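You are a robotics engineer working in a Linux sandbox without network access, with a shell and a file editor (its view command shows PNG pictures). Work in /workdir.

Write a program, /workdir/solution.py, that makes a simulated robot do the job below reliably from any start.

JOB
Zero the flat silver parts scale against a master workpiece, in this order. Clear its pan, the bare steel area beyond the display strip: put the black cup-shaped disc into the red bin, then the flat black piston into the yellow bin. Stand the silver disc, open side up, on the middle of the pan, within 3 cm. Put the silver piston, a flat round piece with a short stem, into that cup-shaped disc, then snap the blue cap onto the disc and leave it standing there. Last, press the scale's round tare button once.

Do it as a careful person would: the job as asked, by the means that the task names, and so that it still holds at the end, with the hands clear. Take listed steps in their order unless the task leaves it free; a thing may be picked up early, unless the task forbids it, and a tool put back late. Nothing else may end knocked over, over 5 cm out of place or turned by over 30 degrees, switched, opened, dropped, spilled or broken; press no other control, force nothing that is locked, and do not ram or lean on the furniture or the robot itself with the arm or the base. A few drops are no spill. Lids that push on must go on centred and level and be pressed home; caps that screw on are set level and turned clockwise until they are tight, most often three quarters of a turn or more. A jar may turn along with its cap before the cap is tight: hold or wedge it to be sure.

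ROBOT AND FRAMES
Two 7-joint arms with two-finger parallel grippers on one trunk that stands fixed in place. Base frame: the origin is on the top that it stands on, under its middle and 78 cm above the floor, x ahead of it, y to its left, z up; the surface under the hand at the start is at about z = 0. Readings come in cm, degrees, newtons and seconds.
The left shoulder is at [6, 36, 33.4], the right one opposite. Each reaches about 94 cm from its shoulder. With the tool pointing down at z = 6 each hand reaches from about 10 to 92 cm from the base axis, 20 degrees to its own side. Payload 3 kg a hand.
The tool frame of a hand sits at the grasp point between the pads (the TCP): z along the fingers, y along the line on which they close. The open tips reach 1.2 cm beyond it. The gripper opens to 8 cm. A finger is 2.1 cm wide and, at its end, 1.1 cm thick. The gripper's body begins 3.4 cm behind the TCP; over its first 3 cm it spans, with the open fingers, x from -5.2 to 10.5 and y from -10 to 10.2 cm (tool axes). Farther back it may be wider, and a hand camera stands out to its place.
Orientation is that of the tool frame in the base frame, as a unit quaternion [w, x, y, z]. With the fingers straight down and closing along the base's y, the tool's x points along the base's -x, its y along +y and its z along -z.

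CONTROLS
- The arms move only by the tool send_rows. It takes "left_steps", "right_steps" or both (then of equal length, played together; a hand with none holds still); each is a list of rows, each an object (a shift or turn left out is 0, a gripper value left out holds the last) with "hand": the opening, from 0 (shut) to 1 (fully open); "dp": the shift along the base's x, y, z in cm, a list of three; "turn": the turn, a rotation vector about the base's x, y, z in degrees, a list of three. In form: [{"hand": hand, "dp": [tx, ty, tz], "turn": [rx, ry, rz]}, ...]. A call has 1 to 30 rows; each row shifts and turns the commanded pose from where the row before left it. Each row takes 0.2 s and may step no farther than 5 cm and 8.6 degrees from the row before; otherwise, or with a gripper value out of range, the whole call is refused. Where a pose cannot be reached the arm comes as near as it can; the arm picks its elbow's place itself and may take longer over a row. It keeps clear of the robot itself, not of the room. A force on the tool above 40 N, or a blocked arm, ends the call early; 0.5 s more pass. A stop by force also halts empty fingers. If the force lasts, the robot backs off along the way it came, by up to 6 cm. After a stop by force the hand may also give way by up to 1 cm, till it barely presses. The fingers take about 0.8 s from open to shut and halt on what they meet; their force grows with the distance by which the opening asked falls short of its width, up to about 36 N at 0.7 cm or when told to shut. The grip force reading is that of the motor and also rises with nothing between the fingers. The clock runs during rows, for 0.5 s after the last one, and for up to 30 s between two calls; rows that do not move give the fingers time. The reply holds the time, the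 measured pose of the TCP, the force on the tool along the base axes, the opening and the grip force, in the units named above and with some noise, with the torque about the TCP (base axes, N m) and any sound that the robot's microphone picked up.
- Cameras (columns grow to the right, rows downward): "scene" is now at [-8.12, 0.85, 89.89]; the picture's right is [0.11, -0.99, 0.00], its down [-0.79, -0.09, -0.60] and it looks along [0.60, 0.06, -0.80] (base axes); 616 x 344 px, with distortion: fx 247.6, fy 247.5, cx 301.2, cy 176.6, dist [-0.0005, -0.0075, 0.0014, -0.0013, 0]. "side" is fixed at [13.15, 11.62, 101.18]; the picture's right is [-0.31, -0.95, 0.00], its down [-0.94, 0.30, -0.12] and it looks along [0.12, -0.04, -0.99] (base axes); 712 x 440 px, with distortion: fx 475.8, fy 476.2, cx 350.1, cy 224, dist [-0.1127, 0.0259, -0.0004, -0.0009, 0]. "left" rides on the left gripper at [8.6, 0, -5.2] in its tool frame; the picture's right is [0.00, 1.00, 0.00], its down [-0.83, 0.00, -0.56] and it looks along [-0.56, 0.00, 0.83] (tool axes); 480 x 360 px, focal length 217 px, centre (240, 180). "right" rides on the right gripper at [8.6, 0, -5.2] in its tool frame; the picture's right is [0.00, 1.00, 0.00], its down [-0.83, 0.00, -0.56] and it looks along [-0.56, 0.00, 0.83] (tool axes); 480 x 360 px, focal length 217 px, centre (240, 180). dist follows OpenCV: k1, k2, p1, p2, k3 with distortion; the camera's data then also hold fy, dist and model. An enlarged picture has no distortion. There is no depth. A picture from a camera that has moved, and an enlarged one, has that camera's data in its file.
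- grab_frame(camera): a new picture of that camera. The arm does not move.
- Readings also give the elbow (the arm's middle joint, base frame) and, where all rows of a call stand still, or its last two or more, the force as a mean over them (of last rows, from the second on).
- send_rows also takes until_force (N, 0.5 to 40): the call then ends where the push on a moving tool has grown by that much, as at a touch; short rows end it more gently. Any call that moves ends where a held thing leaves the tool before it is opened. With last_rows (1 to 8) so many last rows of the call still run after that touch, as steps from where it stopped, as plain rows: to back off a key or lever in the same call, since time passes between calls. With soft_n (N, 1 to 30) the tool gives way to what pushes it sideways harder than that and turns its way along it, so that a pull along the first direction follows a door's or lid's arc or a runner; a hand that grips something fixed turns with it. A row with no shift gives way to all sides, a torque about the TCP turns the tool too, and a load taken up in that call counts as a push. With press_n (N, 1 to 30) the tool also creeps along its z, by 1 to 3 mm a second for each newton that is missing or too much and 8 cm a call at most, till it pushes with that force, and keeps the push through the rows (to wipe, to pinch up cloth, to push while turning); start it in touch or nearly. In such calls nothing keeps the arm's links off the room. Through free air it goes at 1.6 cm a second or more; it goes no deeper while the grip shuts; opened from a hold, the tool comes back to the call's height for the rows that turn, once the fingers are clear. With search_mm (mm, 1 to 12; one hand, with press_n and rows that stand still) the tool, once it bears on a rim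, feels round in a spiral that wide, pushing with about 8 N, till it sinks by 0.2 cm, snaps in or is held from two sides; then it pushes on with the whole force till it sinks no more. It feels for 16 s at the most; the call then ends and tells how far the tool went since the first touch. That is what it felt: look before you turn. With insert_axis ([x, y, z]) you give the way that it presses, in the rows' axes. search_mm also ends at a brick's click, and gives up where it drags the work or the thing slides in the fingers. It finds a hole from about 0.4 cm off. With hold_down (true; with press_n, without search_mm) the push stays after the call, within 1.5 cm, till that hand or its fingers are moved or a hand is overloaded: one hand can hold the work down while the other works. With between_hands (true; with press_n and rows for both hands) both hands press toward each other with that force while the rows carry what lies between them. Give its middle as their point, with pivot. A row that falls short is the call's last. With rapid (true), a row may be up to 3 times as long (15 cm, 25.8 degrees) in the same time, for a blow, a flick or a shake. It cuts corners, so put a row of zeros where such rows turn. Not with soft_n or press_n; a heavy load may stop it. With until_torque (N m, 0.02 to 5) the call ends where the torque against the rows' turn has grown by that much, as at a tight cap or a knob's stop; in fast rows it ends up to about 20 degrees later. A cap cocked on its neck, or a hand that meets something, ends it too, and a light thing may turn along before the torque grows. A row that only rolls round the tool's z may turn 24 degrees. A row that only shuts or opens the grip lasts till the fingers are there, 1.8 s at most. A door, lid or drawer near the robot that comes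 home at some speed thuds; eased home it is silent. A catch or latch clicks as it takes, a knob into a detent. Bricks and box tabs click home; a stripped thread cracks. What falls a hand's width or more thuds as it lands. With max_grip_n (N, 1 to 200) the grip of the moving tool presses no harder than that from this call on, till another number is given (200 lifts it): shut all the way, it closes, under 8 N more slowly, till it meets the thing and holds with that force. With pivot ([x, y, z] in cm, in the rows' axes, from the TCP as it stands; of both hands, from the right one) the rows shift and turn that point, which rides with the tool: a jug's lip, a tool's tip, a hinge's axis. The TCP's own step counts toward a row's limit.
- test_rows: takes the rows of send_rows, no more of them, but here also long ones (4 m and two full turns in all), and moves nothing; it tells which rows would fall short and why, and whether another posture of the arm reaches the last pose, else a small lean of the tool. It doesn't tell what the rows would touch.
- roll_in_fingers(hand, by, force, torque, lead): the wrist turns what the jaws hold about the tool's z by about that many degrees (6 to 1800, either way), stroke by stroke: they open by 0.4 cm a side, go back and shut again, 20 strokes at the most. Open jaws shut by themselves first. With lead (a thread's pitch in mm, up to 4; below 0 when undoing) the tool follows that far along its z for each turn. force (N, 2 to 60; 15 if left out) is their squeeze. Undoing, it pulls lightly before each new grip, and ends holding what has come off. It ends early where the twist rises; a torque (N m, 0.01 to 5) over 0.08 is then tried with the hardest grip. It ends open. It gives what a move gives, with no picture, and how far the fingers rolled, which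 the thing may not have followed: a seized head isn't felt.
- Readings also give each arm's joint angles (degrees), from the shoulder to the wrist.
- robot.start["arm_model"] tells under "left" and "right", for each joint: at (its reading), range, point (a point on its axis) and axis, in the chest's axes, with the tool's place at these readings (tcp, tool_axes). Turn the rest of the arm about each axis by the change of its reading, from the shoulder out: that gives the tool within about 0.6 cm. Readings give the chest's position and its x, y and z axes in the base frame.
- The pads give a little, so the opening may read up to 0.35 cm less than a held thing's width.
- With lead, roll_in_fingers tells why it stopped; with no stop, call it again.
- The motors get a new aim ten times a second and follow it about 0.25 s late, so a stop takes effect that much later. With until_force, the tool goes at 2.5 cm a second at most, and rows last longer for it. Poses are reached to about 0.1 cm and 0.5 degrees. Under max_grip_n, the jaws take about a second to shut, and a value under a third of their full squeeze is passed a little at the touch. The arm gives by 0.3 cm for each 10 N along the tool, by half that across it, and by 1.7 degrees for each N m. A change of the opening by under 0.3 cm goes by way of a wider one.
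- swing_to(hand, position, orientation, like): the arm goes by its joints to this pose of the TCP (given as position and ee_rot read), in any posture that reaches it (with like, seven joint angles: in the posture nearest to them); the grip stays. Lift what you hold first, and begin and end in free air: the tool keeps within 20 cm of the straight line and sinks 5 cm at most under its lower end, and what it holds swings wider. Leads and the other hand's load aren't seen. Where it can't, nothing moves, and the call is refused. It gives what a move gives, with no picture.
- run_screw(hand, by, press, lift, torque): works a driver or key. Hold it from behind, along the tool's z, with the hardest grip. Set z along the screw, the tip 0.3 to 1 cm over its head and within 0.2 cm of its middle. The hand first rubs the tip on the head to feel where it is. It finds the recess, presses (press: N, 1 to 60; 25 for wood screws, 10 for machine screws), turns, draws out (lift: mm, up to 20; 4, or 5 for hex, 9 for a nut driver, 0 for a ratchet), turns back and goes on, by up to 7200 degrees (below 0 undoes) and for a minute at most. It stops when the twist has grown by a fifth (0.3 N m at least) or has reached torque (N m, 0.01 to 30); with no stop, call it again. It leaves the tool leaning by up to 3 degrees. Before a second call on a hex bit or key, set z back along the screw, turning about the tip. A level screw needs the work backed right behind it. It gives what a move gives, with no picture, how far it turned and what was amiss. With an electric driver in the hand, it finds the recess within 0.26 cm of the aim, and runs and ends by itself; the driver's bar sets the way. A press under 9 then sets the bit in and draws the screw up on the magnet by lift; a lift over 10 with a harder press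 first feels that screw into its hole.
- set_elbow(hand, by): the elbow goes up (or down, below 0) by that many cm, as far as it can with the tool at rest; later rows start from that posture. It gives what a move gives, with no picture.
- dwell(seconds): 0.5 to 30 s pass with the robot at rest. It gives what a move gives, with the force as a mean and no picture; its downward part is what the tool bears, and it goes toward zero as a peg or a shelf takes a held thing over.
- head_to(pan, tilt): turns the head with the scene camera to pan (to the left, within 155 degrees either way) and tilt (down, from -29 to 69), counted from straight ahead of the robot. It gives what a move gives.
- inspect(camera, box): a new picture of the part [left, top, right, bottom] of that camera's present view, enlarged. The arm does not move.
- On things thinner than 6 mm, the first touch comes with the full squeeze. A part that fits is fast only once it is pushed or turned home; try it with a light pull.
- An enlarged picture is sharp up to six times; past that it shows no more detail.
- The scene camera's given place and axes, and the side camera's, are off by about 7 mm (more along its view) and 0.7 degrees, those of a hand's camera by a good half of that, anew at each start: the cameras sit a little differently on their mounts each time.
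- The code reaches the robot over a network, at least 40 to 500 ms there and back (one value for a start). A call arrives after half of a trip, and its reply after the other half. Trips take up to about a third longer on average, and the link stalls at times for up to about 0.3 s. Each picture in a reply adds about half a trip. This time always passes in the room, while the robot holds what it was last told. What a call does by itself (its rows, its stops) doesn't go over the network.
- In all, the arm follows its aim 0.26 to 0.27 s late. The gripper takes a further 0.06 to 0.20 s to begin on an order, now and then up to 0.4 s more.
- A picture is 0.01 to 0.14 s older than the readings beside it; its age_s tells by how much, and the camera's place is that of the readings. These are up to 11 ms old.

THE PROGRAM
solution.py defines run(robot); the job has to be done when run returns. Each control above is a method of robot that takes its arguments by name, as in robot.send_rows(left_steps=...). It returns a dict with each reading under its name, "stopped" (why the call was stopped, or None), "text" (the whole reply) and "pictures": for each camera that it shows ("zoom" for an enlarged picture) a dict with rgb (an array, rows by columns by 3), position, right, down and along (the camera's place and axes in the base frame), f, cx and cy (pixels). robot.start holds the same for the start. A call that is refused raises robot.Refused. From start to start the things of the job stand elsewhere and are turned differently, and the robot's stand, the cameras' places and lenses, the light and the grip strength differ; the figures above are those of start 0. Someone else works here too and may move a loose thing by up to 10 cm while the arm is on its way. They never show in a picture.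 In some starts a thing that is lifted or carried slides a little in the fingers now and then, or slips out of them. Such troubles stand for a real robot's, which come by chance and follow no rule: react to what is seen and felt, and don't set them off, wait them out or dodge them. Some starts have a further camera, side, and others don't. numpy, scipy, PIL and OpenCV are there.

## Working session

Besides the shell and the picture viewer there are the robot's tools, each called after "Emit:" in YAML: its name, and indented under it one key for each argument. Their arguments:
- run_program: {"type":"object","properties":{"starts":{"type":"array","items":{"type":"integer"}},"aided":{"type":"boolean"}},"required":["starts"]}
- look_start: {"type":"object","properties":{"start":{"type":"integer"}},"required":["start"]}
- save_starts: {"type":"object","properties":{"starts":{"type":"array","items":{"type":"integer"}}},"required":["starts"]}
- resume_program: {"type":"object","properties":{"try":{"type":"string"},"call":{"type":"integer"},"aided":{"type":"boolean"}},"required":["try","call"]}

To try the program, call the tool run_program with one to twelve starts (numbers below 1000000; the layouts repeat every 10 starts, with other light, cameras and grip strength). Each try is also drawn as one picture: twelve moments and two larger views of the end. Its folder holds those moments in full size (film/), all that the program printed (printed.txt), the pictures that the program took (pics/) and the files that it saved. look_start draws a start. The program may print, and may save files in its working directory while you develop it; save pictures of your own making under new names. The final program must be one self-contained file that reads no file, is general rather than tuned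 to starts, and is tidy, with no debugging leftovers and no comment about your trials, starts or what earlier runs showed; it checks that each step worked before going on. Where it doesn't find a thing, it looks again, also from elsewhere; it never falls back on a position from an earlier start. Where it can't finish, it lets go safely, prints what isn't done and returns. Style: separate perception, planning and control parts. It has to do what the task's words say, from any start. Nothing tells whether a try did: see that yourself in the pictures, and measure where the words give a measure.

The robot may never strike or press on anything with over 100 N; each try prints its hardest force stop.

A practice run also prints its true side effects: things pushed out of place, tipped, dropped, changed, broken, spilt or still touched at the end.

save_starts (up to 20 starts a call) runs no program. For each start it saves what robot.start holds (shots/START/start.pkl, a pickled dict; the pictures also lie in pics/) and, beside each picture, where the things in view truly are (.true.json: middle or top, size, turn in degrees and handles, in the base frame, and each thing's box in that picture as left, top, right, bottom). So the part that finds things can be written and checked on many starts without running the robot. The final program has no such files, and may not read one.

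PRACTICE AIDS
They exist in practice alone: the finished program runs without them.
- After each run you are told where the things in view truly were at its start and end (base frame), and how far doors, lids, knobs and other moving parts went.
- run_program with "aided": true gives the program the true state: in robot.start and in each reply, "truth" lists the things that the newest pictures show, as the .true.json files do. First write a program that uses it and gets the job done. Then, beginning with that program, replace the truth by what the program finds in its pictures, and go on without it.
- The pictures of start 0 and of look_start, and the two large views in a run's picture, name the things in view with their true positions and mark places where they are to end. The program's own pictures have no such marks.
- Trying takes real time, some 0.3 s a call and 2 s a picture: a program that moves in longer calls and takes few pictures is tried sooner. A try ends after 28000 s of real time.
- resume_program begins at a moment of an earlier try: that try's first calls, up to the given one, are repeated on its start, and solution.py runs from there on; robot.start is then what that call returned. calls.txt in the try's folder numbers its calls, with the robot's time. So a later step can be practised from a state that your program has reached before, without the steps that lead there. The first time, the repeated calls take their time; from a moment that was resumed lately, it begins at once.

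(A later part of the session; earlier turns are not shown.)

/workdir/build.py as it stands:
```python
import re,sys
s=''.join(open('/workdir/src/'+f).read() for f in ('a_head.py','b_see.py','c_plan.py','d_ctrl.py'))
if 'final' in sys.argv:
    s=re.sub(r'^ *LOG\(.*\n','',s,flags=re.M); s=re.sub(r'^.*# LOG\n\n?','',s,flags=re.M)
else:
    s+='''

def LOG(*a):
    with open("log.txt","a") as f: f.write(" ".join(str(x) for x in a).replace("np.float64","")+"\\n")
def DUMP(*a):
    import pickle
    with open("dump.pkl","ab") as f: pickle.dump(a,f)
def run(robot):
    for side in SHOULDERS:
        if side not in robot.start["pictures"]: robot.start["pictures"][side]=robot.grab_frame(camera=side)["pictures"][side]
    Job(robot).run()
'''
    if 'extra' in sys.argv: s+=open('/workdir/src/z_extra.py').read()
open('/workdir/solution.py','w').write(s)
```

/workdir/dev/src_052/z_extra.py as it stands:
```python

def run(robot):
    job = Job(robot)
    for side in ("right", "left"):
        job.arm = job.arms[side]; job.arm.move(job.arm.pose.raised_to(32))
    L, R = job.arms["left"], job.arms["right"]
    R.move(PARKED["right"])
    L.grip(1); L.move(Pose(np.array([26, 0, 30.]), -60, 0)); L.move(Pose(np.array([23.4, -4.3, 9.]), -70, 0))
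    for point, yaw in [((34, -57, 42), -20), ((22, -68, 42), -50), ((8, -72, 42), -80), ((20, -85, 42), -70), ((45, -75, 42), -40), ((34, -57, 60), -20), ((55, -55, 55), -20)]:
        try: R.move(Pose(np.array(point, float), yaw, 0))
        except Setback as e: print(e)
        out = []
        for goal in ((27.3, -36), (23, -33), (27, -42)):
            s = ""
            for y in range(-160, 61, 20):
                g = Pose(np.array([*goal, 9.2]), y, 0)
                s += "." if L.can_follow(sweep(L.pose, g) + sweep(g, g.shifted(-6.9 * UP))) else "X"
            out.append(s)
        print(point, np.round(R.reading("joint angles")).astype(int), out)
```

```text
truly, at the start (base frame, cm): disc middle [30.8, 6.7, 2.9], turned -151.0 degrees; rejects bin middle [39.5, 31.0, 2.5], turned -84.0 degrees; piston middle [36.3, 13.3, 2.6], turned -117.0 degrees; pistons bin middle [49.5, -13.6, 2.5], turned 88.0 degrees; disc middle [25.3, 22.3, 1.3], turned 169.0 degrees; parts scale pan top [33.3, 10.2, 1.8], turned -90.0 degrees; piston middle [48.0, 10.4, 0.8], turned -123.0 degrees; parts scale tare button middle [25.3, 5.0, 1.9], slid to -0.0 (shut 0.0, open 0.2); emergency stop middle [49.0, 44.9, 8.1], slid to 0.0 (shut 0.0, open 0.8); conveyor stop button middle [43.2, 44.9, 6.0], slid to -0.0 (shut 0.0, open 0.4); conveyor start button middle [43.2, 48.8, 6.0], slid to -0.0 (shut 0.0, open 0.4); belt speed dial middle [44.1, 53.5, 6.4], turned to 0.0 degrees (shut -45.0, open 45.0); main switch middle [49.6, 60.3, 6.4], turned to 90.0 degrees (shut 0.0, open 90.0); destination switch middle [44.3, 60.3, 6.4], turned to -45.0 degrees (shut -45.0, open 45.0); pallet gate middle [47.1, 70.0, 13.5], slid to 0.0 (shut 0.0, open 2.4); pallet plate middle [59.5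, 9.8, 13.0], turned 0.0 degrees
truly, at the end (base frame, cm): disc middle [39.1, 31.2, 1.4], turned 179.0 degrees; rejects bin middle [39.5, 31.0, 2.5], turned -84.0 degrees; piston middle [49.1, -14.4, 1.1], turned -135.0 degrees; pistons bin middle [49.5, -13.6, 2.5], turned 88.0 degrees; disc middle [33.6, 10.0, 3.1], turned 179.0 degrees; parts scale pan top [33.3, 10.2, 1.8], turned -90.0 degrees; piston middle [33.6, 10.0, 3.1], turned -120.0 degrees; parts scale tare button middle [25.3, 5.0, 1.9], slid to -0.0 (shut 0.0, open 0.2); pallet gate middle [47.1, 70.0, 13.5], slid to 0.0 (shut 0.0, open 2.4); belt speed dial middle [44.1, 53.5, 6.4], turned to 0.0 degrees (shut -45.0, open 45.0); destination switch middle [44.3, 60.3, 6.4], turned to -45.0 degrees (shut -45.0, open 45.0); conveyor start button middle [43.2, 48.8, 6.0], slid to -0.0 (shut 0.0, open 0.4); main switch middle [49.6, 60.3, 6.4], turned to 90.0 degrees (shut 0.0, open 90.0); emergency stop middle [49.0, 44.9, 8.1], slid to 0.0 (shut 0.0, open 0.8); conveyor stop button middle [43.2, 44.9, 6.0], slid to -0.0 (shut 0.0, open 0.4); press lever middle [43.5, 95.5, 32.0], turned to -0.0 degrees (shut 0.0, open 90.0)
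truly, parts that move: parts scale tare button slides from 0 (shut) to 2 (open) mm: -0 at the start, -0 to -0 on the way, -0 at the end; emergency stop slides from 0 (shut) to 8 (open) mm: 0 at the start, 0 to 0 on the way, 0 at the end; conveyor stop button slides from 0 (shut) to 4 (open) mm: -0 at the start, -0 to -0 on the way, -0 at the end; conveyor start button slides from 0 (shut) to 4 (open) mm: -0 at the start, -0 to -0 on the way, -0 at the end; belt speed dial turns from -45 (shut) to 45 (open) degrees: 0 at the start, 0 to 0 on the way, 0 at the end; main switch turns from 0 (shut) to 90 (open) degrees: 90 at the start, 90 to 90 on the way, 90 at the end; destination switch turns from -45 (shut) to 45 (open) degrees: -45 at the start, -45 to -45 on the way, -45 at the end; pallet gate slides from 0 (shut) to 24 (open) mm: 0 at the start, 0 to 0 on the way, 0 at the end
Done.

start 151: the program ran to its end; ended at 532 s after 237 calls; force stops 0; side effects: none; picture: runs/061_start151/film.png
truly, at the start (base frame, cm): disc middle [26.0, -6.3, 2.9], turned 133.0 degrees; rejects bin middle [30.3, 30.7, 2.5], turned 11.0 degrees; piston middle [30.8, 4.4, 2.6], turned 67.0 degrees; pistons bin middle [35.9, -24.0, 2.5], turned -4.0 degrees; disc middle [24.5, 16.5, 1.3], turned -167.0 degrees; parts scale pan top [28.3, -0.5, 1.8], turned -90.0 degrees; piston middle [39.4, 4.1, 0.8], turned -43.0 degrees; parts scale tare button middle [20.3, -5.7, 1.9], slid to -0.0 (shut 0.0, open 0.2); disc middle [51.4, 16.1, 16.1], turned 0.0 degrees; pallet plate middle [54.5, 9.8, 13.0], turned 0.0 degrees; emergency stop middle [44.0, 44.9, 8.1], slid to 0.0 (shut 0.0, open 0.8); conveyor stop button middle [38.2, 44.9, 6.0], slid to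 -0.0 (shut 0.0, open 0.4); conveyor start button middle [38.2, 48.8, 6.0], slid to -0.0 (shut 0.0, open 0.4); cap middle [37.0, -12.5, 0.4], turned 0.0 degrees; belt speed dial middle [39.1, 53.5, 6.4], turned to 0.0 degrees (shut -45.0, open 45.0); main switch middle [44.6, 60.3, 6.4], turned to 90.0 degrees (shut 0.0, open 90.0)
truly, at the end (base frame, cm): disc middle [30.5, 30.5, 2.3], turned -180.0 degrees; rejects bin middle [30.3, 30.7, 2.5], turned 11.0 degrees; piston middle [36.4, -24.1, 1.1], turned 47.0 degrees; pistons bin middle [35.9, -24.0, 2.5], turned -4.0 degrees; disc middle [28.4, -0.1, 3.1], turned -162.0 degrees; parts scale pan top [28.3, -0.5, 1.8], turned -90.0 degrees; piston middle [28.4, -0.2, 3.1], turned -42.0 degrees; parts scale tare button middle [20.3, -5.7, 1.9], slid to -0.0 (shut 0.0, open 0.2); pallet gate middle [42.1, 70.0, 13.5], slid to 0.0 (shut 0.0, open 2.4); belt speed dial middle [39.1, 53.5, 6.4], turned to 0.0 degrees (shut -45.0, open 45.0); destination switch middle [39.3, 60.3, 6.4], turned to -45.0 degrees (shut -45.0, open 45.0); conveyor start button middle [38.2, 48.8, 6.0], slid to -0.0 (shut 0.0, open 0.4); main switch middle [44.6, 60.3, 6.4], turned to 90.0 degrees (shut 0.0, open 90.0); emergency stop middle [44.0, 44.9, 8.1], slid to 0.0 (shut 0.0, open 0.8); conveyor stop button middle [38.2, 44.9, 6.0], slid to -0.0 (shut 0.0, open 0.4); disc tray middle [21.5, 60.0, 0.8], turned 0.0 degrees
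truly, parts that move: parts scale tare button slides from 0 (shut) to 2 (open) mm: -0 at the start, -0 to -0 on the way, -0 at the end; emergency stop slides from 0 (shut) to 8 (open) mm: 0 at the start, 0 to 0 on the way, 0 at the end; conveyor stop button slides from 0 (shut) to 4 (open) mm: -0 at the start, -0 to -0 on the way, -0 at the end; conveyor start button slides from 0 (shut) to 4 (open) mm: -0 at the start, -0 to -0 on the way, -0 at the end; belt speed dial turns from -45 (shut) to 45 (open) degrees: 0 at the start, 0 to 0 on the way, 0 at the end; main switch turns from 0 (shut) to 90 (open) degrees: 90 at the start, 90 to 90 on the way, 90 at the end; pallet gate slides from 0 (shut) to 24 (open) mm: 0 at the start, 0 to 0 on the way, 0 at the end; destination switch turns from -45 (shut) to 45 (open) degrees: -45 at the start, -45 to -45 on the way, -45 at the end
Setback: the black disc slipped out of the fingers.
Done.

start 152: the program ran to its end; ended at 439 s after 239 calls; force stops 0; side effects: none; picture: runs/061_start152/film.png
truly, at the start (base frame, cm): disc middle [26.4, -9.1, 2.9], turned 82.0 degrees; rejects bin middle [28.5, 18.9, 2.5], turned -75.0 degrees; piston middle [24.3, -2.6, 2.6], turned -93.0 degrees; pistons bin middle [39.5, -29.2, 2.5], turned 172.0 degrees; disc middle [15.5, 9.5, 1.3], turned 166.0 degrees; parts scale pan top [23.3, -4.8, 1.8], turned -90.0 degrees; piston middle [35.5, -1.4, 0.8], turned -10.0 degrees; parts scale tare button middle [15.3, -10.0, 1.9], slid to -0.0 (shut 0.0, open 0.2); disc middle [46.4, 11.1, 16.1], turned 0.0 degrees; pallet plate middle [49.5, 4.8, 13.0], turned 0.0 degrees; emergency stop middle [39.0, 39.9, 8.1], slid to 0.0 (shut 0.0, open 0.8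); conveyor stop button middle [33.2, 39.9, 6.0], slid to -0.0 (shut 0.0, open 0.4); cap middle [32.0, -16.8, 0.4], turned 0.0 degrees; conveyor start button middle [33.2, 43.8, 6.0], slid to -0.0 (shut 0.0, open 0.4); belt speed dial middle [34.1, 48.5, 6.4], turned to 0.0 degrees (shut -45.0, open 45.0); main switch middle [39.6, 55.3, 6.4], turned to 90.0 degrees (shut 0.0, open 90.0)
truly, at the end (base frame, cm): disc middle [28.4, 18.9, 1.4], turned 51.0 degrees; rejects bin middle [28.5, 18.9, 2.5], turned -75.0 degrees; piston middle [42.2, -29.3, 1.1], turned -104.0 degrees; pistons bin middle [39.5, -29.1, 2.5], turned 172.0 degrees; disc middle [23.4, -4.5, 3.1], turned -180.0 degrees; parts scale pan top [23.3, -4.8, 1.8], turned -90.0 degrees; piston middle [23.3, -4.5, 3.1], turned 29.0 degrees; parts scale tare button middle [15.3, -10.0, 1.9], slid to -0.0 (shut 0.0, open 0.2); pallet gate middle [37.1, 65.0, 13.5], slid to 0.0 (shut 0.0, open 2.4); destination switch middle [34.3, 55.3, 6.4], turned to -45.0 degrees (shut -45.0, open 45.0); main switch middle [39.6, 55.3, 6.4], turned to 90.0 degrees (shut 0.0, open 90.0); belt speed dial middle [34.1, 48.5, 6.4], turned to 0.0 degrees (shut -45.0, open 45.0); emergency stop middle [39.0, 39.9, 8.1], slid to 0.0 (shut 0.0, open 0.8); conveyor start button middle [33.2, 43.8, 6.0], slid to -0.0 (shut 0.0, open 0.4); conveyor stop button middle [33.2, 39.9, 6.0], slid to -0.0 (shut 0.0, open 0.4); press ram middle [30.0, 95.0, 19.5], slid to 0.0 (shut 0.0, open 6.6)
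truly, parts that move: parts scale tare button slides from 0 (shut) to 2 (open) mm: -0 at the start, -0 to -0 on the way, -0 at the end; emergency stop slides from 0 (shut) to 8 (open) mm: 0 at the start, 0 to 0 on the way, 0 at the end; conveyor stop button slides from 0 (shut) to 4 (open) mm: -0 at the start, -0 to -0 on the way, -0 at the end; conveyor start button slides from 0 (shut) to 4 (open) mm: -0 at the start, -0 to -0 on the way, -0 at the end; belt speed dial turns from -45 (shut) to 45 (open) degrees: 0 at the start, 0 to 0 on the way, 0 at the end; main switch turns from 0 (shut) to 90 (open) degrees: 90 at the start, 90 to 90 on the way, 90 at the end; pallet gate slides from 0 (shut) to 24 (open) mm: 0 at the start, 0 to 0 on the way, 0 at the end; destination switch turns from -45 (shut) to 45 (open) degrees: -45 at the start, -45 to -45 on the way, -45 at the end
Setback: the silver disc was not where it had been seen.
Done.

start 153: the program ran to its end; ended at 315 s after 179 calls; force stops 0; side effects: none; picture: runs/061_start153/film.png
truly, at the start (base frame, cm): disc middle [25.1, 2.6, 2.9], turned -81.0 degrees; rejects bin middle [26.4, 27.0, 2.5], turned -171.0 degrees; piston middle [23.5, 10.1, 2.6], turned 99.0 degrees; pistons bin middle [40.6, -28.5, 2.5], turned 78.0 degrees; disc middle [17.5, 17.0, 1.3], turned 0.0 degrees; parts scale pan top [20.8, 6.1, 1.8], turned -90.0 degrees; piston middle [36.9, 4.2, 0.8], turned -70.0 degrees; parts scale tare button middle [12.8, 0.9, 1.9], slid to -0.0 (shut 0.0, open 0.2); pallet plate middle [49.5, 9.8, 13.0], turned 0.0 degrees; emergency stop middle [39.0, 44.9, 8.1], slid to 0.0 (shut 0.0, open 0.8); disc middle [46.4, 16.1, 16.1], turned 0.0 degrees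; conveyor stop button middle [33.2, 44.9, 6.0], slid to -0.0 (shut 0.0, open 0.4); conveyor start button middle [33.2, 48.8, 6.0], slid to -0.0 (shut 0.0, open 0.4); belt speed dial middle [34.1, 53.5, 6.4], turned to 0.0 degrees (shut -45.0, open 45.0); main switch middle [39.6, 60.3, 6.4], turned to 90.0 degrees (shut 0.0, open 90.0); destination switch middle [34.3, 60.3, 6.4], turned to -45.0 degrees (shut -45.0, open 45.0)
truly, at the end (base frame, cm): disc middle [26.2, 27.2, 1.4], turned -41.0 degrees; rejects bin middle [26.4, 27.0, 2.5], turned -171.0 degrees; piston middle [40.4, -28.9, 1.1], turned 40.0 degrees; pistons bin middle [40.6, -28.5, 2.5], turned 77.0 degrees; disc middle [20.9, 6.1, 3.1], turned -8.0 degrees; parts scale pan top [20.8, 6.1, 1.8], turned -90.0 degrees; piston middle [20.9, 6.1, 3.1], turned -68.0 degrees; parts scale tare button middle [12.8, 0.9, 1.9], slid to -0.0 (shut 0.0, open 0.2); pallet gate middle [37.1, 70.0, 13.5], slid to 0.0 (shut 0.0, open 2.4); destination switch middle [34.3, 60.3, 6.4], turned to -45.0 degrees (shut -45.0, open 45.0); belt speed dial middle [34.1, 53.5, 6.4], turned to 0.0 degrees (shut -45.0, open 45.0); main switch middle [39.6, 60.3, 6.4], turned to 90.0 degrees (shut 0.0, open 90.0); emergency stop middle [39.0, 44.9, 8.1], slid to 0.0 (shut 0.0, open 0.8); conveyor start button middle [33.2, 48.8, 6.0], slid to -0.0 (shut 0.0, open 0.4); conveyor stop button middle [33.2, 44.9, 6.0], slid to -0.0 (shut 0.0, open 0.4); press lever middle [33.5, 95.5, 32.0], turned to -0.0 degrees (shut 0.0, open 90.0)
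truly, parts that move: parts scale tare button slides from 0 (shut) to 2 (open) mm: -0 at the start, -0 to -0 on the way, -0 at the end; emergency stop slides from 0 (shut) to 8 (open) mm: 0 at the start, 0 to 0 on the way, 0 at the end; conveyor stop button slides from 0 (shut) to 4 (open) mm: -0 at the start, -0 to -0 on the way, -0 at the end; conveyor start button slides from 0 (shut) to 4 (open) mm: -0 at the start, -0 to -0 on the way, -0 at the end; belt speed dial turns from -45 (shut) to 45 (open) degrees: 0 at the start, 0 to 0 on the way, 0 at the end; main switch turns from 0 (shut) to 90 (open) degrees: 90 at the start, 90 to 90 on the way, 90 at the end; destination switch turns from -45 (shut) to 45 (open) degrees: -45 at the start, -45 to -45 on the way, -45 at the end; pallet gate slides from 0 (shut) to 24 (open) mm: 0 at the start, 0 to 0 on the way, 0 at the end
Done.

start 154: the program crashed; ended at 197 s after 256 calls; force stops 0; side effects: none; picture: runs/061_start154/film.png
truly, at the start (base frame, cm): disc middle [21.8, 0.5, 2.9], turned -160.0 degrees; rejects bin middle [32.3, 23.0, 2.5], turned -165.0 degrees; piston middle [18.1, 7.2, 2.6], turned 32.0 degrees; pistons bin middle [38.4, -29.0, 2.5], turned -23.0 degrees; disc middle [16.5, 18.2, 1.3], turned -55.0 degrees; parts scale pan top [23.3, 5.5, 1.8], turned -90.0 degrees; piston middle [35.9, 7.1, 0.8], turned -166.0 degrees; parts scale tare button middle [15.3, 0.3, 1.9], slid to -0.0 (shut 0.0, open 0.2); emergency stop middle [39.0, 39.9, 8.1], slid to 0.0 (shut 0.0, open 0.8); pallet plate middle [49.5, 4.8, 13.0], turned 0.0 degrees; disc middle [46.4, 11.1, 16.1], turned 0.0 degrees; main switch middle [39.6, 55.3, 6.4], turned to 90.0 degrees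 (shut 0.0, open 90.0); conveyor stop button middle [33.2, 39.9, 6.0], slid to -0.0 (shut 0.0, open 0.4); belt speed dial middle [34.1, 48.5, 6.4], turned to 0.0 degrees (shut -45.0, open 45.0); conveyor start button middle [33.2, 43.8, 6.0], slid to -0.0 (shut 0.0, open 0.4); pallet gate middle [37.1, 65.0, 13.5], slid to 0.0 (shut 0.0, open 2.4)
truly, at the end (base frame, cm): disc middle [32.5, 23.8, 1.4], turned -149.0 degrees; rejects bin middle [32.3, 23.0, 2.5], turned -165.0 degrees; piston middle [38.2, -28.3, 1.1], turned -1.0 degrees; pistons bin middle [38.4, -29.0, 2.5], turned -23.0 degrees; disc middle [19.0, 24.0, 1.3], turned -65.0 degrees; parts scale pan top [23.3, 5.5, 1.8], turned -90.0 degrees; piston middle [35.9, 7.1, 0.8], turned -166.0 degrees; parts scale tare button middle [15.3, 0.3, 1.9], slid to -0.0 (shut 0.0, open 0.2); parts scale middle [21.5, 5.5, 0.9], turned -90.0 degrees; conveyor stop button middle [33.2, 39.9, 6.0], slid to -0.0 (shut 0.0, open 0.4); pallet gate middle [37.1, 65.0, 13.5], slid to 0.0 (shut 0.0, open 2.4); disc middle [46.4, 11.1, 16.1], turned 0.0 degrees; emergency stop middle [39.0, 39.9, 8.1], slid to 0.0 (shut 0.0, open 0.8); conveyor start button middle [33.2, 43.8, 6.0], slid to -0.0 (shut 0.0, open 0.4); press lever middle [33.5, 90.5, 32.0], turned to -0.0 degrees (shut 0.0, open 90.0); cap middle [32.0, -6.6, 0.4], turned 0.0 degrees
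truly, parts that move: parts scale tare button slides from 0 (shut) to 2 (open) mm: -0 at the start, -0 to -0 on the way, -0 at the end; emergency stop slides from 0 (shut) to 8 (open) mm: 0 at the start, 0 to 0 on the way, 0 at the end; main switch turns from 0 (shut) to 90 (open) degrees: 90 at the start, 90 to 90 on the way, 90 at the end; conveyor stop button slides from 0 (shut) to 4 (open) mm: -0 at the start, -0 to -0 on the way, -0 at the end; belt speed dial turns from -45 (shut) to 45 (open) degrees: 0 at the start, 0 to 0 on the way, 0 at the end; conveyor start button slides from 0 (shut) to 4 (open) mm: -0 at the start, -0 to -0 on the way, -0 at the end; pallet gate slides from 0 (shut) to 24 (open) mm: 0 at the start, 0 to 0 on the way, 0 at the end; destination switch turns from -45 (shut) to 45 (open) degrees: -45 at the start, -45 to -45 on the way, -45 at the end
Traceback (most recent call last):
  File "solution.py", line 1944, in run
    Job(robot).run()
    ~~~~~~~~~~~~~~^^
  File "solution.py", line 1938, in run
    undone = [text for text, _ in itertools.dropwhile(lambda step: self.attempt(step[1]), steps)]
                                  ~~~~~~~~~~~~~~~~~~~^^^^^^^^^^^^^^^^^^^^^^^^^^^^^^^^^^^^^^^^^^^
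  File "solution.py", line 1938, in <lambda>
    undone = [text for text, _ in itertools.dropwhile(lambda step: self.attempt(step[1]), steps)]
                                                                   ~~~~~~~~~~~~^^^^^^^^^
  File "solution.py", line 1910, in attempt
    step()
    ~~~~^^
  File "solution.py", line 1934, in <lambda>
    ("stand the silver disc on the pan", lambda: self.stand_on_pan("silver disc")),
                                                 ~~~~~~~~~~~~~~~~~^^^^^^^^^^^^^^^
  File "solution.py", line 1752, in stand_on_pan
    self.take(name, spots)
    ~~~~~~~~~^^^^^^^^^^^^^
  File "solution.py", line 1554, in take
    self.search([name], near=expected)
    ~~~~~~~~~~~^^^^^^^^^^^^^^^^^^^^^^^
  File "solution.py", line 1469, in search
    raise Setback(f"cannot find the {', '.join(missing)}")
                                               ^^^^^^^
UnboundLocalError: cannot access local variable 'missing' where it is not associated with a value
```

```bash
cd /workdir && ls runs/061_start154 runs/061_start154/pics | head -80; wc -l runs/061_start154/calls.txt; cut -c1-220 runs/061_start154/calls.txt | sed -n 80,140p
```

```text
runs/061_start154:
calls.txt
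film
film.png
pics
printed.txt
solution.py

runs/061_start154/pics:
000_left.json
000_left.png
000_right.json
000_right.png
000_scene.json
000_scene.png
000_side.json
000_side.png
008_right.json
008_right.png
009_zoom.json
009_zoom.png
010_zoom.json
010_zoom.png
011_zoom.json
011_zoom.png
012_zoom.json
012_zoom.png
013_zoom.json
013_zoom.png
015_zoom.json
015_zoom.png
016_zoom.json
016_zoom.png
017_zoom.json
017_zoom.png
018_zoom.json
018_zoom.png
022_right.json
022_right.png
028_zoom.json
028_zoom.png
032_zoom.json
032_zoom.png
035_zoom.json
035_zoom.png
039_zoom.json
039_zoom.png
044_zoom.json
044_zoom.png
048_zoom.json
048_zoom.png
052_zoom.json
052_zoom.png
057_right.json
057_right.png
058_zoom.json
058_zoom.png
060_zoom.json
060_zoom.png
067_right.json
067_right.png
076_right.json
076_right.png
077_zoom.json
077_zoom.png
082_right.json
082_right.png
083_zoom.json
083_zoom.png
086_zoom.json
086_zoom.png
093_right.json
093_right.png
102_right.json
102_right.png
103_zoom.json
103_zoom.png
109_right.json
109_right.png
110_zoom.json
256 runs/061_start154/calls.txt
80 148.6 s test_rows
81 151.7 s send_rows
82 151.8 s grab_frame
83 152.3 s inspect
84 154.6 s send_rows
85 154.7 s test_rows
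86 161.4 s send_rows
87 165.9 s send_rows
88 166.1 s grab_frame
89 166.7 s inspect
90 167.2 s test_rows
91 167.4 s test_rows
92 167.5 s test_rows
93 167.7 s test_rows
94 167.9 s test_rows
95 168.0 s test_rows
96 168.2 s test_rows
97 168.3 s test_rows
98 168.5 s test_rows
99 168.6 s test_rows
100 168.8 s test_rows
101 168.9 s test_rows
102 169.1 s test_rows
103 169.3 s test_rows
104 169.4 s test_rows
105 169.6 s test_rows
106 169.7 s test_rows
107 169.9 s test_rows
108 170.0 s test_rows
109 170.2 s test_rows
110 170.4 s test_rows
111 170.5 s test_rows
112 170.7 s test_rows
113 170.8 s test_rows
114 171.0 s test_rows
115 171.2 s test_rows
116 173.6 s send_rows
117 173.8 s test_rows
118 174.0 s test_rows
119 174.1 s test_rows
120 174.3 s test_rows
121 174.4 s test_rows
122 174.6 s test_rows
123 174.8 s test_rows
124 174.9 s test_rows
125 175.1 s test_rows
126 175.2 s test_rows
127 175.4 s test_rows
128 175.6 s test_rows
129 175.7 s test_rows
130 175.9 s test_rows
131 176.1 s test_rows
132 176.2 s test_rows
133 176.4 s test_rows
134 176.5 s test_rows
135 176.7 s test_rows
136 176.8 s test_rows
137 177.0 s test_rows
138 177.2 s test_rows
139 177.3 s test_rows
140 177.5 s test_rows
```

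View /workdir/runs/061_start154/film.png

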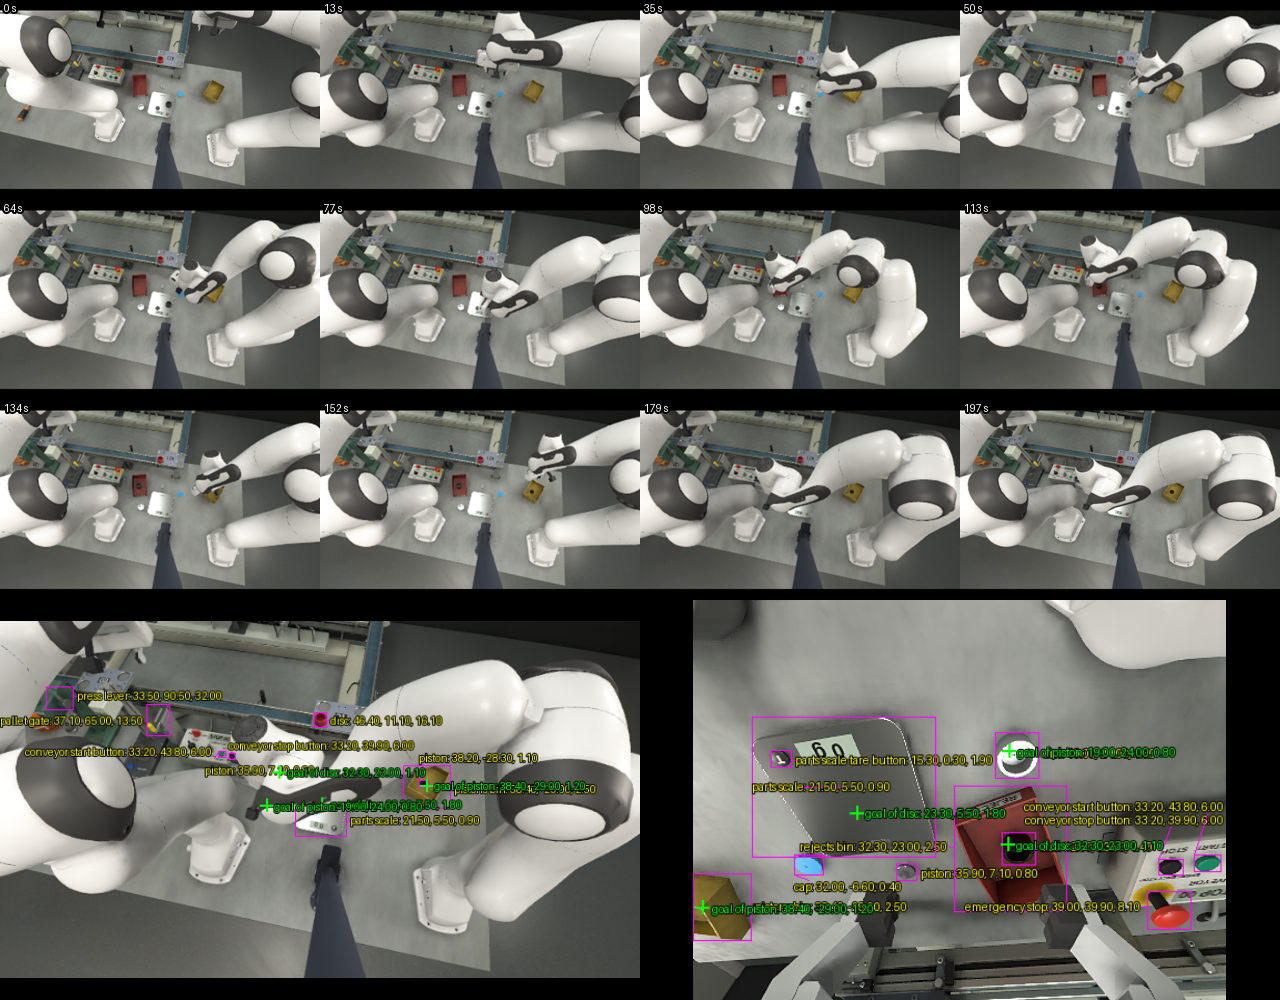

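```bash
cd /workdir && cat src/c_plan.py
```

```text
# ======================================================================================
# Planning
# ======================================================================================

SHOULDERS = {"left": np.array([6.0, 36.0, 33.4]), "right": np.array([6.0, -36.0, 33.4])}
OUTWARD = {"left": 1, "right": -1}
HOVER = 7.0         # from this far back along the tool, the hand looks at its work
MOST_SLIDE = 1.6    # a part that slides farther down in the fingers falls out
MARGIN = 0.5        # kept round what has been seen, where there is room for it
TIGHT_MARGIN = 0.15
LOW_PITCHES = (-50, 30)     # how far the hand can lean with its fingertips near the table
# How the hand looks at a part to measure its camera's mount: turn, distance, and how far it aims aside.
CAMERA_CHECK_LOOKS = ((0, 17, 0), (-85, 10, 2), (-85, 5, 0), (0, 9, -3), (85, 10, -2), (85, 5, 0), (0, 5, 0))

# The conveyor and what stands by it, as boxes in the pallet's frame.
STATION = (((-5.75, -9.25, 14.5), (5.75, 9.25, 15.2)),      # pallet
           ((-4.8, -8, 10.8), (4.8, 8, 14.5)),              # its carrier
           ((-5.2, -8.4, 15.2), (5.2, 8.4, 17.4)),          # workpieces on it
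           ((-4.5, -9, 0), (3, -2.5, 10.8)),                # leg
           ((-2.5, -9, 6), (60, 80, 11)),                   # beams
           ((-9.5, 22, 0), (-2, 30, 13.5)),                 # sensor bracket
           ((-21, 31, 0), (-8, 56, 7)),                     # control panel
           ((-12.7, 33, 0), (-8.3, 37.3, 8.7)))             # emergency stop
CAMERA_POLE = ((-12, -2.5, 0), (6.5, 2.5, 100))
ARM_BASE_RADIUS, ARM_BASE_TOP = 10.3, 42.0      # with the room that the robot keeps round itself

# The left hand and wrist without the fingers, as boxes in the tool frame; the right ones mirror them.
HAND = (((-3.2, -10.2, -9.5), (3.2, 10.2, -3.4)),
        ((-5.2, -3.2, -8.0), (-3.2, 3.2, -3.8)),
        ((7.2, -1.3, -7.8), (10.5, 1.3, -4.2)),
        ((3.2, -1.3, -9.5), (9.0, 1.3, -6.0)),
        ((-5.0, 3.0, -15.0), (5.0, 9.5, -10.3)),
        ((-0.8, -10.8, -12.8), (0.8, -4.0, -7.0)))
WRIST = ((4.5, -15.5, -9.5), (5.6, -20.0, -15.5))           # radius, back, front
# The hand's underside bulges beside the fingers. A grasp with room to spare keeps that off the bins' rims too.
BULGES = (((-1.5, 3.0, -3.4), (1.5, 7.4, -2.4)), ((-1.5, -7.4, -3.4), (1.5, -3.0, -2.4)))


@dataclass(frozen=True)
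class Pose:
    """A pose of the tool: pointing down, leant toward its heading by `pitch`, turned by `yaw`."""
    point: np.ndarray
    yaw: float = 0.0
    pitch: float = 0.0

    @property
    def axes(self):
        (c, d), (s, t) = np.cos(np.radians([self.yaw, self.pitch])), np.sin(np.radians([self.yaw, self.pitch]))
        return np.array([[-c * d, -s, c * t], [-s * d, c, s * t], [-t, 0, -d]])

    def shifted(self, shift):
        return replace(self, point=self.point + shift)

    def backed(self, distance):
        return self.shifted(-distance * self.axes[:, 2])

    def backed_to(self, z):
        return self.backed(max(z - self.point[2], 0) / -self.axes[2, 2])

    def raised_to(self, z):
        return self.shifted(max(z - self.point[2], 0) * UP)


HAND_POINTS = np.vstack([box_points(*box) for box in HAND] + [tube_points(*tube) for tube in WRIST])


@dataclass(frozen=True)
class Load:
    """A part in the fingers: its foot and its axis in the tool frame, and its width between the pads."""
    name: str
    foot: np.ndarray
    axis: np.ndarray
    width: float

    def points(self):
        points = np.vstack([tube_points(*solid[1:]) for solid in SHAPES[self.name].solids])
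        return self.foot + points @ frame_about(self.axis).T

    @property
    def upright_pitch(self):
        """The lean of the tool at which the part stands upright."""
        return float(np.degrees(np.arctan2(-self.axis[0], -self.axis[2])))

    def pose_for(self, foot, yaw, pitch):
        """The pose that brings the part's foot to this place."""
        return Pose(foot - Pose(foot, yaw, pitch).axes @ self.foot, yaw, pitch)


def planned_load(name, pitch):
    """How a standing part sits in fingers that take it with this lean."""
    shape, lean = SHAPES[name], np.radians(abs(pitch))
    height = max(shape.grip_height, shape.tip_height + FINGER_TIP * np.cos(lean) + 1.05 * np.sin(lean))
    axis = UP @ Pose(UP, 0, pitch).axes
    return Load(name, -height * axis, axis, shape.grip_width)


def tipped_load(name, axis, pose, waist):
    """A tipped part in the fingers, taken to stand the way it will be let go of: a black one as it lies,
    any other turned back as far as the hand can."""
    shape = SHAPES[name]
    load = Load(name, (waist - pose.point) @ pose.axes, axis @ pose.axes, 2 * shape.radius)
    pitch = pose.pitch if shape.colour == "black" else np.clip(load.upright_pitch, *LOW_PITCHES)
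    axes = replace(pose, pitch=pitch).axes
    x, y, z = axes @ load.foot
    lowest = min(z - shape.waist_height(axes @ load.axis), -FINGER_TIP - 0.7)
    return replace(load, foot=[x, y, lowest] @ axes, axis=UP @ axes)


def tool_points(side, opening, load=None):
    """Points on the hand, its fingers and its load, in the tool frame."""
    parts = [HAND_POINTS * [1, OUTWARD[side], 1]] + [box_points(*box) for box in finger_boxes(opening)]
    return np.vstack(parts + ([load.points()] if load else []))


class Obstacles:
    """Everything known but the named parts, as upright boxes and cylinders, widened for safety."""

    def __init__(self, world, without=(), margin=MARGIN):
        origin = Place(0, 0, 0)
        solids = [(origin, (-200, -200, -10), (200, 200, 0), 0), (origin, *CAMERA_POLE, 0)]
        solids += [(Place(x, y, 0), (0, 0, 0), (0, 0, ARM_BASE_TOP), ARM_BASE_RADIUS) for x, y, _ in SHOULDERS.values()]
        if world.pallet:
            solids += [(world.pallet, lower - 0.8 * margin * UP, upper + 0.8 * margin * UP, margin)
                       for lower, upper in STATION]
        if world.scale:
            solids.append((world.scale, (*np.negative(SCALE_HALF), 0), (*SCALE_HALF, SCALE_TOP), 0.6 * margin))
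        x, y = BIN_HALF
        for place in world.bins.values():
            solids += [(place, (*lower, 0), (*upper, BIN_TOP), margin) for lower, upper in (
                ((-x, -y), (x, 0.3 - y)), ((-x, y - 0.3), (x, y)), ((-x, -y), (0.3 - x, y)), ((x - 0.3, -y), (x, y)))]
        solids += [(Place(*foot[:2], 0), (0, 0, 0), (0, 0, foot[2] + SHAPES[name].height), SHAPES[name].radius + 0.2)
                   for name, foot in world.parts.items() if name not in without]
        middles = [np.add(lower, upper) / 2 for _, lower, upper, _ in solids]
        self.middle = np.array([solid[0].point(middle, middle[2]) for solid, middle in zip(solids, middles)])
        self.axes = np.array([turned(solid[0].yaw) for solid in solids])
        self.half = np.array([np.subtract(upper, lower) / 2 for _, lower, upper, _ in solids])
        self.margin = np.array([solid[3] for solid in solids])
        self.unreached = world.unreached

    def bar(self, side, pose):
        """Whether the arm has already failed to reach much the same pose."""
        return any(side == arm and flat_distance(pose.point, other.point) < 4
                   and abs(pose.yaw - other.yaw) < 15 and abs(pose.pitch - other.pitch) < 8
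                   for arm, other in self.unreached)

    def distances(self, points, which=slice(None), height_weight=1.0):
        """How far each point is from each obstacle; below zero inside it."""
        out = np.abs((points - self.middle[which, None]) @ self.axes[which]) - self.half[which, None]
        beside = (np.hypot(np.maximum(out[..., 0], 0), np.maximum(out[..., 1], 0))
                  + np.minimum(np.maximum(out[..., 0], out[..., 1]), 0) - self.margin[which, None])
        above = height_weight * out[..., 2]
        return np.hypot(np.maximum(beside, 0), np.maximum(above, 0)) + np.minimum(np.maximum(beside, above), 0)

    def gaps(self, pose, points, height_weight=1.0):
        """How far the tool's points stay from each obstacle. Heights are known best and may count for more."""
        gaps = self.distances(pose.backed(8).point[None])[:, 0] - 14
        near = gaps < 2
        gaps[near] = self.distances(pose.point + points @ pose.axes.T, near, height_weight).min(1)
        return gaps


def bearing(side, point):
    """The direction in which a point lies from a shoulder."""
    return float(np.degrees(np.arctan2(*(point - SHOULDERS[side])[1::-1])))


def strain(side, pose):
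    """What a pose costs the arm; infinite beyond its reach or its wrist's travel, or close by the other shoulder."""
    along = pose.axes[:, 2]
    flange = pose.point - 20.7 * along - SHOULDERS[side]
    inward = along * (flange @ along) - flange
    wrist = flange + 8.8 * inward / np.linalg.norm(inward)
    span, room = np.linalg.norm(wrist), np.linalg.norm(wrist + SHOULDERS[side] * [0, 2, 0])
    twist = OUTWARD[side] * (bearing(side, pose.point) - pose.yaw)
    if not (23 < span < 70.5 and -105 < twist < 170 and room > 21):
        return np.inf
    return max(30 - span, 0) + 0.5 * max(span - 65, 0) + (twist / 110) ** 2 + max(25 - room, 0)


def headings(side, point):
    """The yaws that are tried for the hand at a point."""
    return 10.0 * np.round(bearing(side, point) / 10) + np.arange(-170, 171, 10)


def best_stance(side, obstacles, points, options, approach=(0, 1.5, 3, 5, HOVER, 10, 13)):
    """Of the (cost, pose) options, the cheapest once reach and room along its approach are counted."""
    ranked = [(cost + max(strain(side, pose), strain(side, pose.backed(min(approach[-1], HOVER + 2)))), pose)
              for cost, pose in options if not obstacles.bar(side, pose)]
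    best = (np.inf, None)
    for cost, pose in sorted(ranked, key=lambda option: option[0]):
        if cost >= best[0]:
            break
        gaps = np.inf
        for some, distance in itertools.product((points[::13], points), approach):
            gaps = np.minimum(gaps, obstacles.gaps(pose.backed(distance), some, 2.0))
            if gaps.min() < -0.02:
                break
        else:
            cost += 1.5 * np.sum(np.maximum(1.5 - gaps, 0) ** 2)
            best = min(best, (cost, pose), key=lambda option: option[0])
    return best


def bin_spots(place):
    """Places for a part's foot in a bin, each with its cost: off the middle or above the floor is worse."""
    return [(0.3 * abs(along) + 1.2 * drop, place.point((along, 0), BIN_FLOOR + drop))
            for along in (0, -2, 2, -3.5, 3.5) for drop in (0, 1, 2)]


def free_spots(world, near):
    """Level places on the table or the pan with nothing else near by, each with its cost."""
    points = Grid(near, 14, 2.0).points().reshape(-1, 3)
    points[:, 2] = world.floor(points)
    room = Obstacles(world).distances(points + 0.05 * UP, height_weight=100).min(0)
    level = world.scale.covers(points, SCALE_HALF, -2.5) & (world.scale.local(points)[:, 0] > -2) | (points[:, 2] == 0)
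    return [(0.3 * flat_distance(point, near) - gap, point) for point, gap in zip(points[level], room[level])
            if gap > 2.6 and all(flat_distance(point, other) > 5 for other in world.taken)]


def is_in_station(world, place):
    """Whether a place lies inside the conveyor's leg or one of its fittings."""
    return world.pallet and any(np.all(np.diff([lower, world.pallet.local(place + UP), upper], axis=0) > 0)
                                for lower, upper in STATION)


def is_open_ground(world, place):
    """Whether nothing known stands on or over a place, nor is it on the scale's display strip."""
    on_strip = world.scale.covers(place, SCALE_HALF) and world.scale.local(place)[0] < DISPLAY[0] + 2
    crowded = any(flat_distance(place, foot) < SHAPES[name].radius + 0.9 for name, foot in world.parts.items())
    return not on_strip and not crowded and Obstacles(world).distances(place + np.outer([1, 5.6, 9, 13], UP)).min() > 0


def plan_release(side, world, load, spots, yaw, tilt):
    """The pose in which the hand lets go of its load on one of the (cost, foot) spots,
    with about this yaw, and with the load tilted by no more than `tilt`."""
    options = [(cost + 0.01 * abs(heading - yaw) + 0.15 * abs(lean),
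                load.pose_for(foot, heading, load.upright_pitch + lean))
               for cost, foot in spots for heading in headings(side, foot) for lean in np.arange(-tilt, tilt + 1, 10)]
    obstacles = Obstacles(world, [load.name, *world.parts_at(spots[0][1])])
    return best_stance(side, obstacles, tool_points(side, load.width + 1.0), options)


@dataclass(frozen=True)
class Grasp:
    """Which hand takes a part, in which pose, how far opened, with what margin, and how it will hold it."""
    side: str
    pose: Pose
    opening: float
    margin: float
    load: Load

    def shifted(self, shift):
        return replace(self, pose=self.pose.shifted(shift))

    def is_free(self, world, foot):
        obstacles = Obstacles(world, world.parts_at(foot), self.margin)
        return obstacles.gaps(self.pose, tool_points(self.side, self.opening)).min() > -0.3 * self.margin - 0.02


def plan_grasp(world, name, spots, tilt, side_costs):
    """The grasp with which a part is best taken to one of the spots, or None. Where it is cramped,
    the fingers open less, the hand leans more and the margins shrink."""
    shape, foot = SHAPES[name], world.parts[name]
    for spare, more_lean, margin, bulges in ((1.8, 0, MARGIN, BULGES), (0.9, 10, MARGIN, BULGES),
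                                             (0.8, 10, TIGHT_MARGIN, ())):
        obstacles, opening = Obstacles(world, world.parts_at(foot), margin), shape.grip_width + spare
        pitches = sorted(np.arange(-shape.usual_lean - more_lean, shape.usual_lean + more_lean + 1, 5), key=abs)
        least, best = np.inf, None
        for side, pitch in itertools.product(sorted(side_costs, key=side_costs.get), pitches):
            cost, load = side_costs[side] + 0.12 * abs(pitch), planned_load(name, pitch)
            if cost < least:
                options = [(cost, load.pose_for(foot, yaw, pitch)) for yaw in headings(side, foot)]
                points = np.vstack([tool_points(side, opening), *(box_points(*box) for box in bulges)])
                cost, pose = best_stance(side, obstacles, points, options)
            if cost < least:
                cost += plan_release(side, world, load, spots, pose.yaw, tilt)[0]
            if cost < least:
                least, best = cost, Grasp(side, pose, opening, margin, load)
        if best:
            return best
    return None


def plan_pickup(world, name, side_costs):
    """The grasp across the waist of a tipped part, or None. The hand leans so that it can turn the part well back."""
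    shape, place, axis = SHAPES[name], world.parts[name], world.tipped[name]
    waist, opening = place + shape.waist_height(axis) * UP, 2 * shape.radius + 1.0
    obstacles, plans = Obstacles(world, [name], TIGHT_MARGIN), []
    for side, side_cost in side_costs.items():
        along = np.degrees(np.arctan2(axis[1], axis[0])) + np.arange(-360, 361, 180)
        yaws, options = along if abs(axis[2]) < 0.99 else headings(side, place), []
        for yaw, pitch in itertools.product(yaws, range(*LOW_PITCHES, 5)):
            pose = Pose(waist, yaw, pitch)
            turn = tipped_load(name, axis, pose, waist).upright_pitch - pitch
            options += [(side_cost + 0.1 * abs(pitch) - 0.3 * abs(turn) + 2 * abs(aside) + 2 * back,
                         pose.shifted(pose.axes @ [aside, 0, -back]))
                        for aside in (0, -0.5, 0.5) for back in (0, 0.4, 0.8)]
        plans.append((*best_stance(side, obstacles, tool_points(side, opening), options), side))
    _, pose, side = min(plans, key=lambda plan: plan[0])
    return pose and Grasp(side, pose, opening, TIGHT_MARGIN, tipped_load(name, axis, pose, waist))


@dataclass(frozen=True)
class Entry:
    """How a part goes into the silver disc: how deep, how far it draws the disc along, and at what leans."""
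    depth: float
    draw: float
    leans: tuple


ENTRIES = {"silver piston": Entry(0.6, 1.1, (20, -20, 15, -15, 10, -10)), "blue cap": Entry(0.38, 0.5, (10, -10))}


def entry_way(load, mouth, yaw, lean):
    """Poses that lead a load into the bore of a loose cup. A close fit is entered at a lean: its low edge dips
    in and draws the cup along, which centres it, while it is set upright and sunk. Then the cup is drawn back."""
    entry, toward = ENTRIES[load.name], -np.sign(lean) * turned(yaw)[:, 0]

    def pose(drawn, below, angle):
        """With the low edge so far beyond the wall of the bore, and so far below its mouth."""
        cos, sin = np.cos(np.radians(angle)), abs(np.sin(np.radians(angle)))
        foot = mouth + (drawn + BORE_RADIUS * (1 - cos)) * toward + (BORE_RADIUS * sin - below) * UP
        return load.pose_for(foot, yaw, load.upright_pitch + angle)

    dip = 0.08 + 0.008 * abs(lean)
    return [pose(-0.6, -0.6, lean), pose(-0.6, dip, lean), pose(0.1, dip, lean), pose(0.87 * entry.draw, dip, 0),
            pose(entry.draw, entry.depth, 0), pose(0, entry.depth, 0)]


def plan_entry(side, world, load, mouth, yaw):
    """The way into the bore at the best lean for which there is room, or else straight down."""
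    def cost(lean):
        """A large lean is best, and one that draws the cup toward the pan's middle."""
        outward = np.sign(lean) * turned(yaw)[:, 0] @ (world.pan_middle() - mouth)
        return -abs(lean) + 0.05 * abs(load.upright_pitch + lean) + 1.5 * outward

    obstacles, points = Obstacles(world, world.parts_at(mouth)), tool_points(side, load.width)
    for lean in sorted(ENTRIES[load.name].leans, key=cost):
        way = entry_way(load, mouth, yaw, lean)
        most_strain = strain(side, way[-1]) + 2
        if all(strain(side, pose) < most_strain and obstacles.gaps(pose, points).min() > 0.2 for pose in way):
            return way
    return entry_way(load, mouth, yaw, 0)


def plan_press(world, point, opening, side_costs):
    """The arm and the pose with which the shut fingertips, or one of the open ones, best rest on a point."""
    def resting(yaw, pitch):
        tip = (0, -opening / 2 - 0.55, FINGER_TIP) if opening else (0.9 * np.clip(pitch / 10, -1, 1), 0, FINGER_TIP)
        return Pose(point - Pose(point, yaw, pitch).axes @ tip, yaw, pitch)

    obstacles, most_lean = Obstacles(world, world.parts_at(point)), 5 if opening else 15
    plans = [(*best_stance(side, obstacles, tool_points(side, opening),
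                           [(cost + 0.3 * abs(pitch), resting(yaw, pitch))
                            for yaw in headings(side, point) for pitch in range(-most_lean, most_lean + 1, 5)]), side)
             for side, cost in side_costs.items()]
    _, pose, side = min(plans, key=lambda plan: plan[0])
    return side, pose


def plan_look(side, world, point, yaw, opening, distance=HOVER + 2):
    """A free pose from which the hand's camera sees a point from near by, with about this yaw."""
    options = [(0.03 * abs(heading - yaw) + 0.1 * abs(pitch) + 0.3 * more,
                Pose(point, heading, pitch).backed(distance + more))
               for heading in headings(side, point) for pitch in (0, -15, 15) for more in (0, 4, 8, 14)]
    return best_stance(side, Obstacles(world), tool_points(side, opening), options, approach=(0, 3, 6))[1]


def plan_survey(side, world, vantage):
    """A free pose near a vantage point from which the hand's camera looks down on the table, or None."""
    options = [(0.1 * abs(pitch + 15) + 0.02 * abs(yaw) + 0.2 * abs(dx) + 0.2 * abs(dy),
                Pose(np.add(vantage, (dx, dy, 0.0)), yaw, pitch))
               for dx, dy, yaw, pitch in itertools.product((0, 6, 12), (0, -8, 8), (0, -30, 30), (-15, -25, 0))]
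    return best_stance(side, Obstacles(world), tool_points(side, 8), options, approach=(0,))[1]


def plan_camera_check(side, world, opening, tried):
    """The part that stands most freely within the arm's reach, best one not yet tried,
    and poses that see it from several sides."""
    obstacles = Obstacles(world)

    def merit(name):
        foot = world.parts[name]
        covered = any(world.parts[other][2] > foot[2] for other in world.parts_at(foot))
        room = min(obstacles.distances(foot[None] + 14 * UP).min(), foot[0] - 3, 11)
        effort = strain(side, Pose(foot + 9 * UP, bearing(side, foot))) + 3 * tried.count(name)
        unfit = covered or name in world.tipped or world.in_bins(foot)
        return room + 3 * SHAPES[name].radius - 2 * effort - 100 * unfit

    name = max(world.parts, key=merit)
    top = world.parts[name] + SHAPES[name].height * UP
    poses = []
    for turn, distance, aside in CAMERA_CHECK_LOOKS:
        yaw = bearing(side, top) - 20 * OUTWARD[side] + turn
        poses.append(plan_look(side, world, top + turned(yaw) @ [abs(aside), aside, 0], yaw, opening, distance))
    return name, [pose for pose in poses if pose is not None]


def sweep(start, goal, pivot=None):
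    """Poses from one to another, on a straight line or on an arc round a shoulder."""
    count = int(max(np.linalg.norm(goal.point - start.point) / 1.2, abs(goal.yaw - start.yaw) / 5,
                    abs(goal.pitch - start.pitch) / 4)) + 1
    ends = np.array([[*pose.point, pose.yaw, pose.pitch] for pose in (start, goal)])
    if pivot is not None:
        spokes = (ends[:, :2] - pivot[:2]) @ [1, 1j]
        ends[:, 0], ends[:, 1] = np.abs(spokes), np.angle(spokes)
    values = np.linspace(ends[0], ends[1], count + 1)[1:]
    if pivot is not None:
        values[:, :2] = pivot[:2] + values[:, :1] * np.column_stack([np.cos(values[:, 1]), np.sin(values[:, 1])])
    return [Pose(value[:3], value[3], value[4]) for value in values]


def crossings(side, start, goal):
    """Ways from one pose to another: straight, round the shoulder, round either corner, and off to a side."""
    yield sweep(start, goal)
    yield sweep(start, goal, SHOULDERS[side])
    for first, second in ((start, goal), (goal, start)):
        corner = Pose(np.array([first.point[0], second.point[1], max(start.point[2], goal.point[2])]),
                      (start.yaw + goal.yaw) / 2, (start.pitch + goal.pitch) / 2)
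        yield sweep(start, corner) + sweep(corner, goal)
    for aside in ((6, 0, 0), (-6, 0, 0), (0, 8, 0), (0, -8, 0), (14, 0, 0)):
        first, second = start.shifted(aside), goal.shifted(aside)
        yield sweep(start, first) + sweep(first, second) + sweep(second, goal)


def plan_routes(side, world, opening, load, start, goal, lowest):
    """Free ways, the lowest first and none lower than `lowest`: up or back along the tool, across, and in again.
    On the way across, there is room for a load to slide down in the fingers."""
    def free(poses, points, room):
        return all(obstacles.gaps(pose, points).min() > room for pose in poses)

    obstacles, tool = Obstacles(world), tool_points(side, opening, load)
    sagging = np.vstack([tool, load.points() - MOST_SLIDE * load.axis]) if load else tool
    tightest = min(obstacles.gaps(pose, tool).min() for pose in (start, goal))
    lifts = (Pose.backed_to, Pose.raised_to) if max(abs(start.pitch), abs(goal.pitch)) > 2 else (Pose.raised_to,)
    for more, lift in itertools.product((0, 0.7, 1.5, 2.5, 3.5, 5, 7, 10, 13, 16, 20, 25), lifts):
        leave, arrive = lift(start, lowest + more), lift(goal, lowest + more)
        out, into = sweep(start, leave), sweep(arrive, goal)
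        if free((leave, arrive), sagging, 0.3) and free(out + into, tool, min(tightest - 0.1, 0.2)):
            for across in crossings(side, leave, arrive):
                if all(strain(side, pose) < np.inf for pose in across[2:]) and free(across, sagging, 0.3):
                    yield out + across + into
```

```bash
cd /workdir && cp -r src dev/src_061 && python build.py && awk '{print $4}' runs/061_start154/calls.txt | sed -n 116,256p | uniq -c
```

```text
      1 send_rows
    140 test_rows
```

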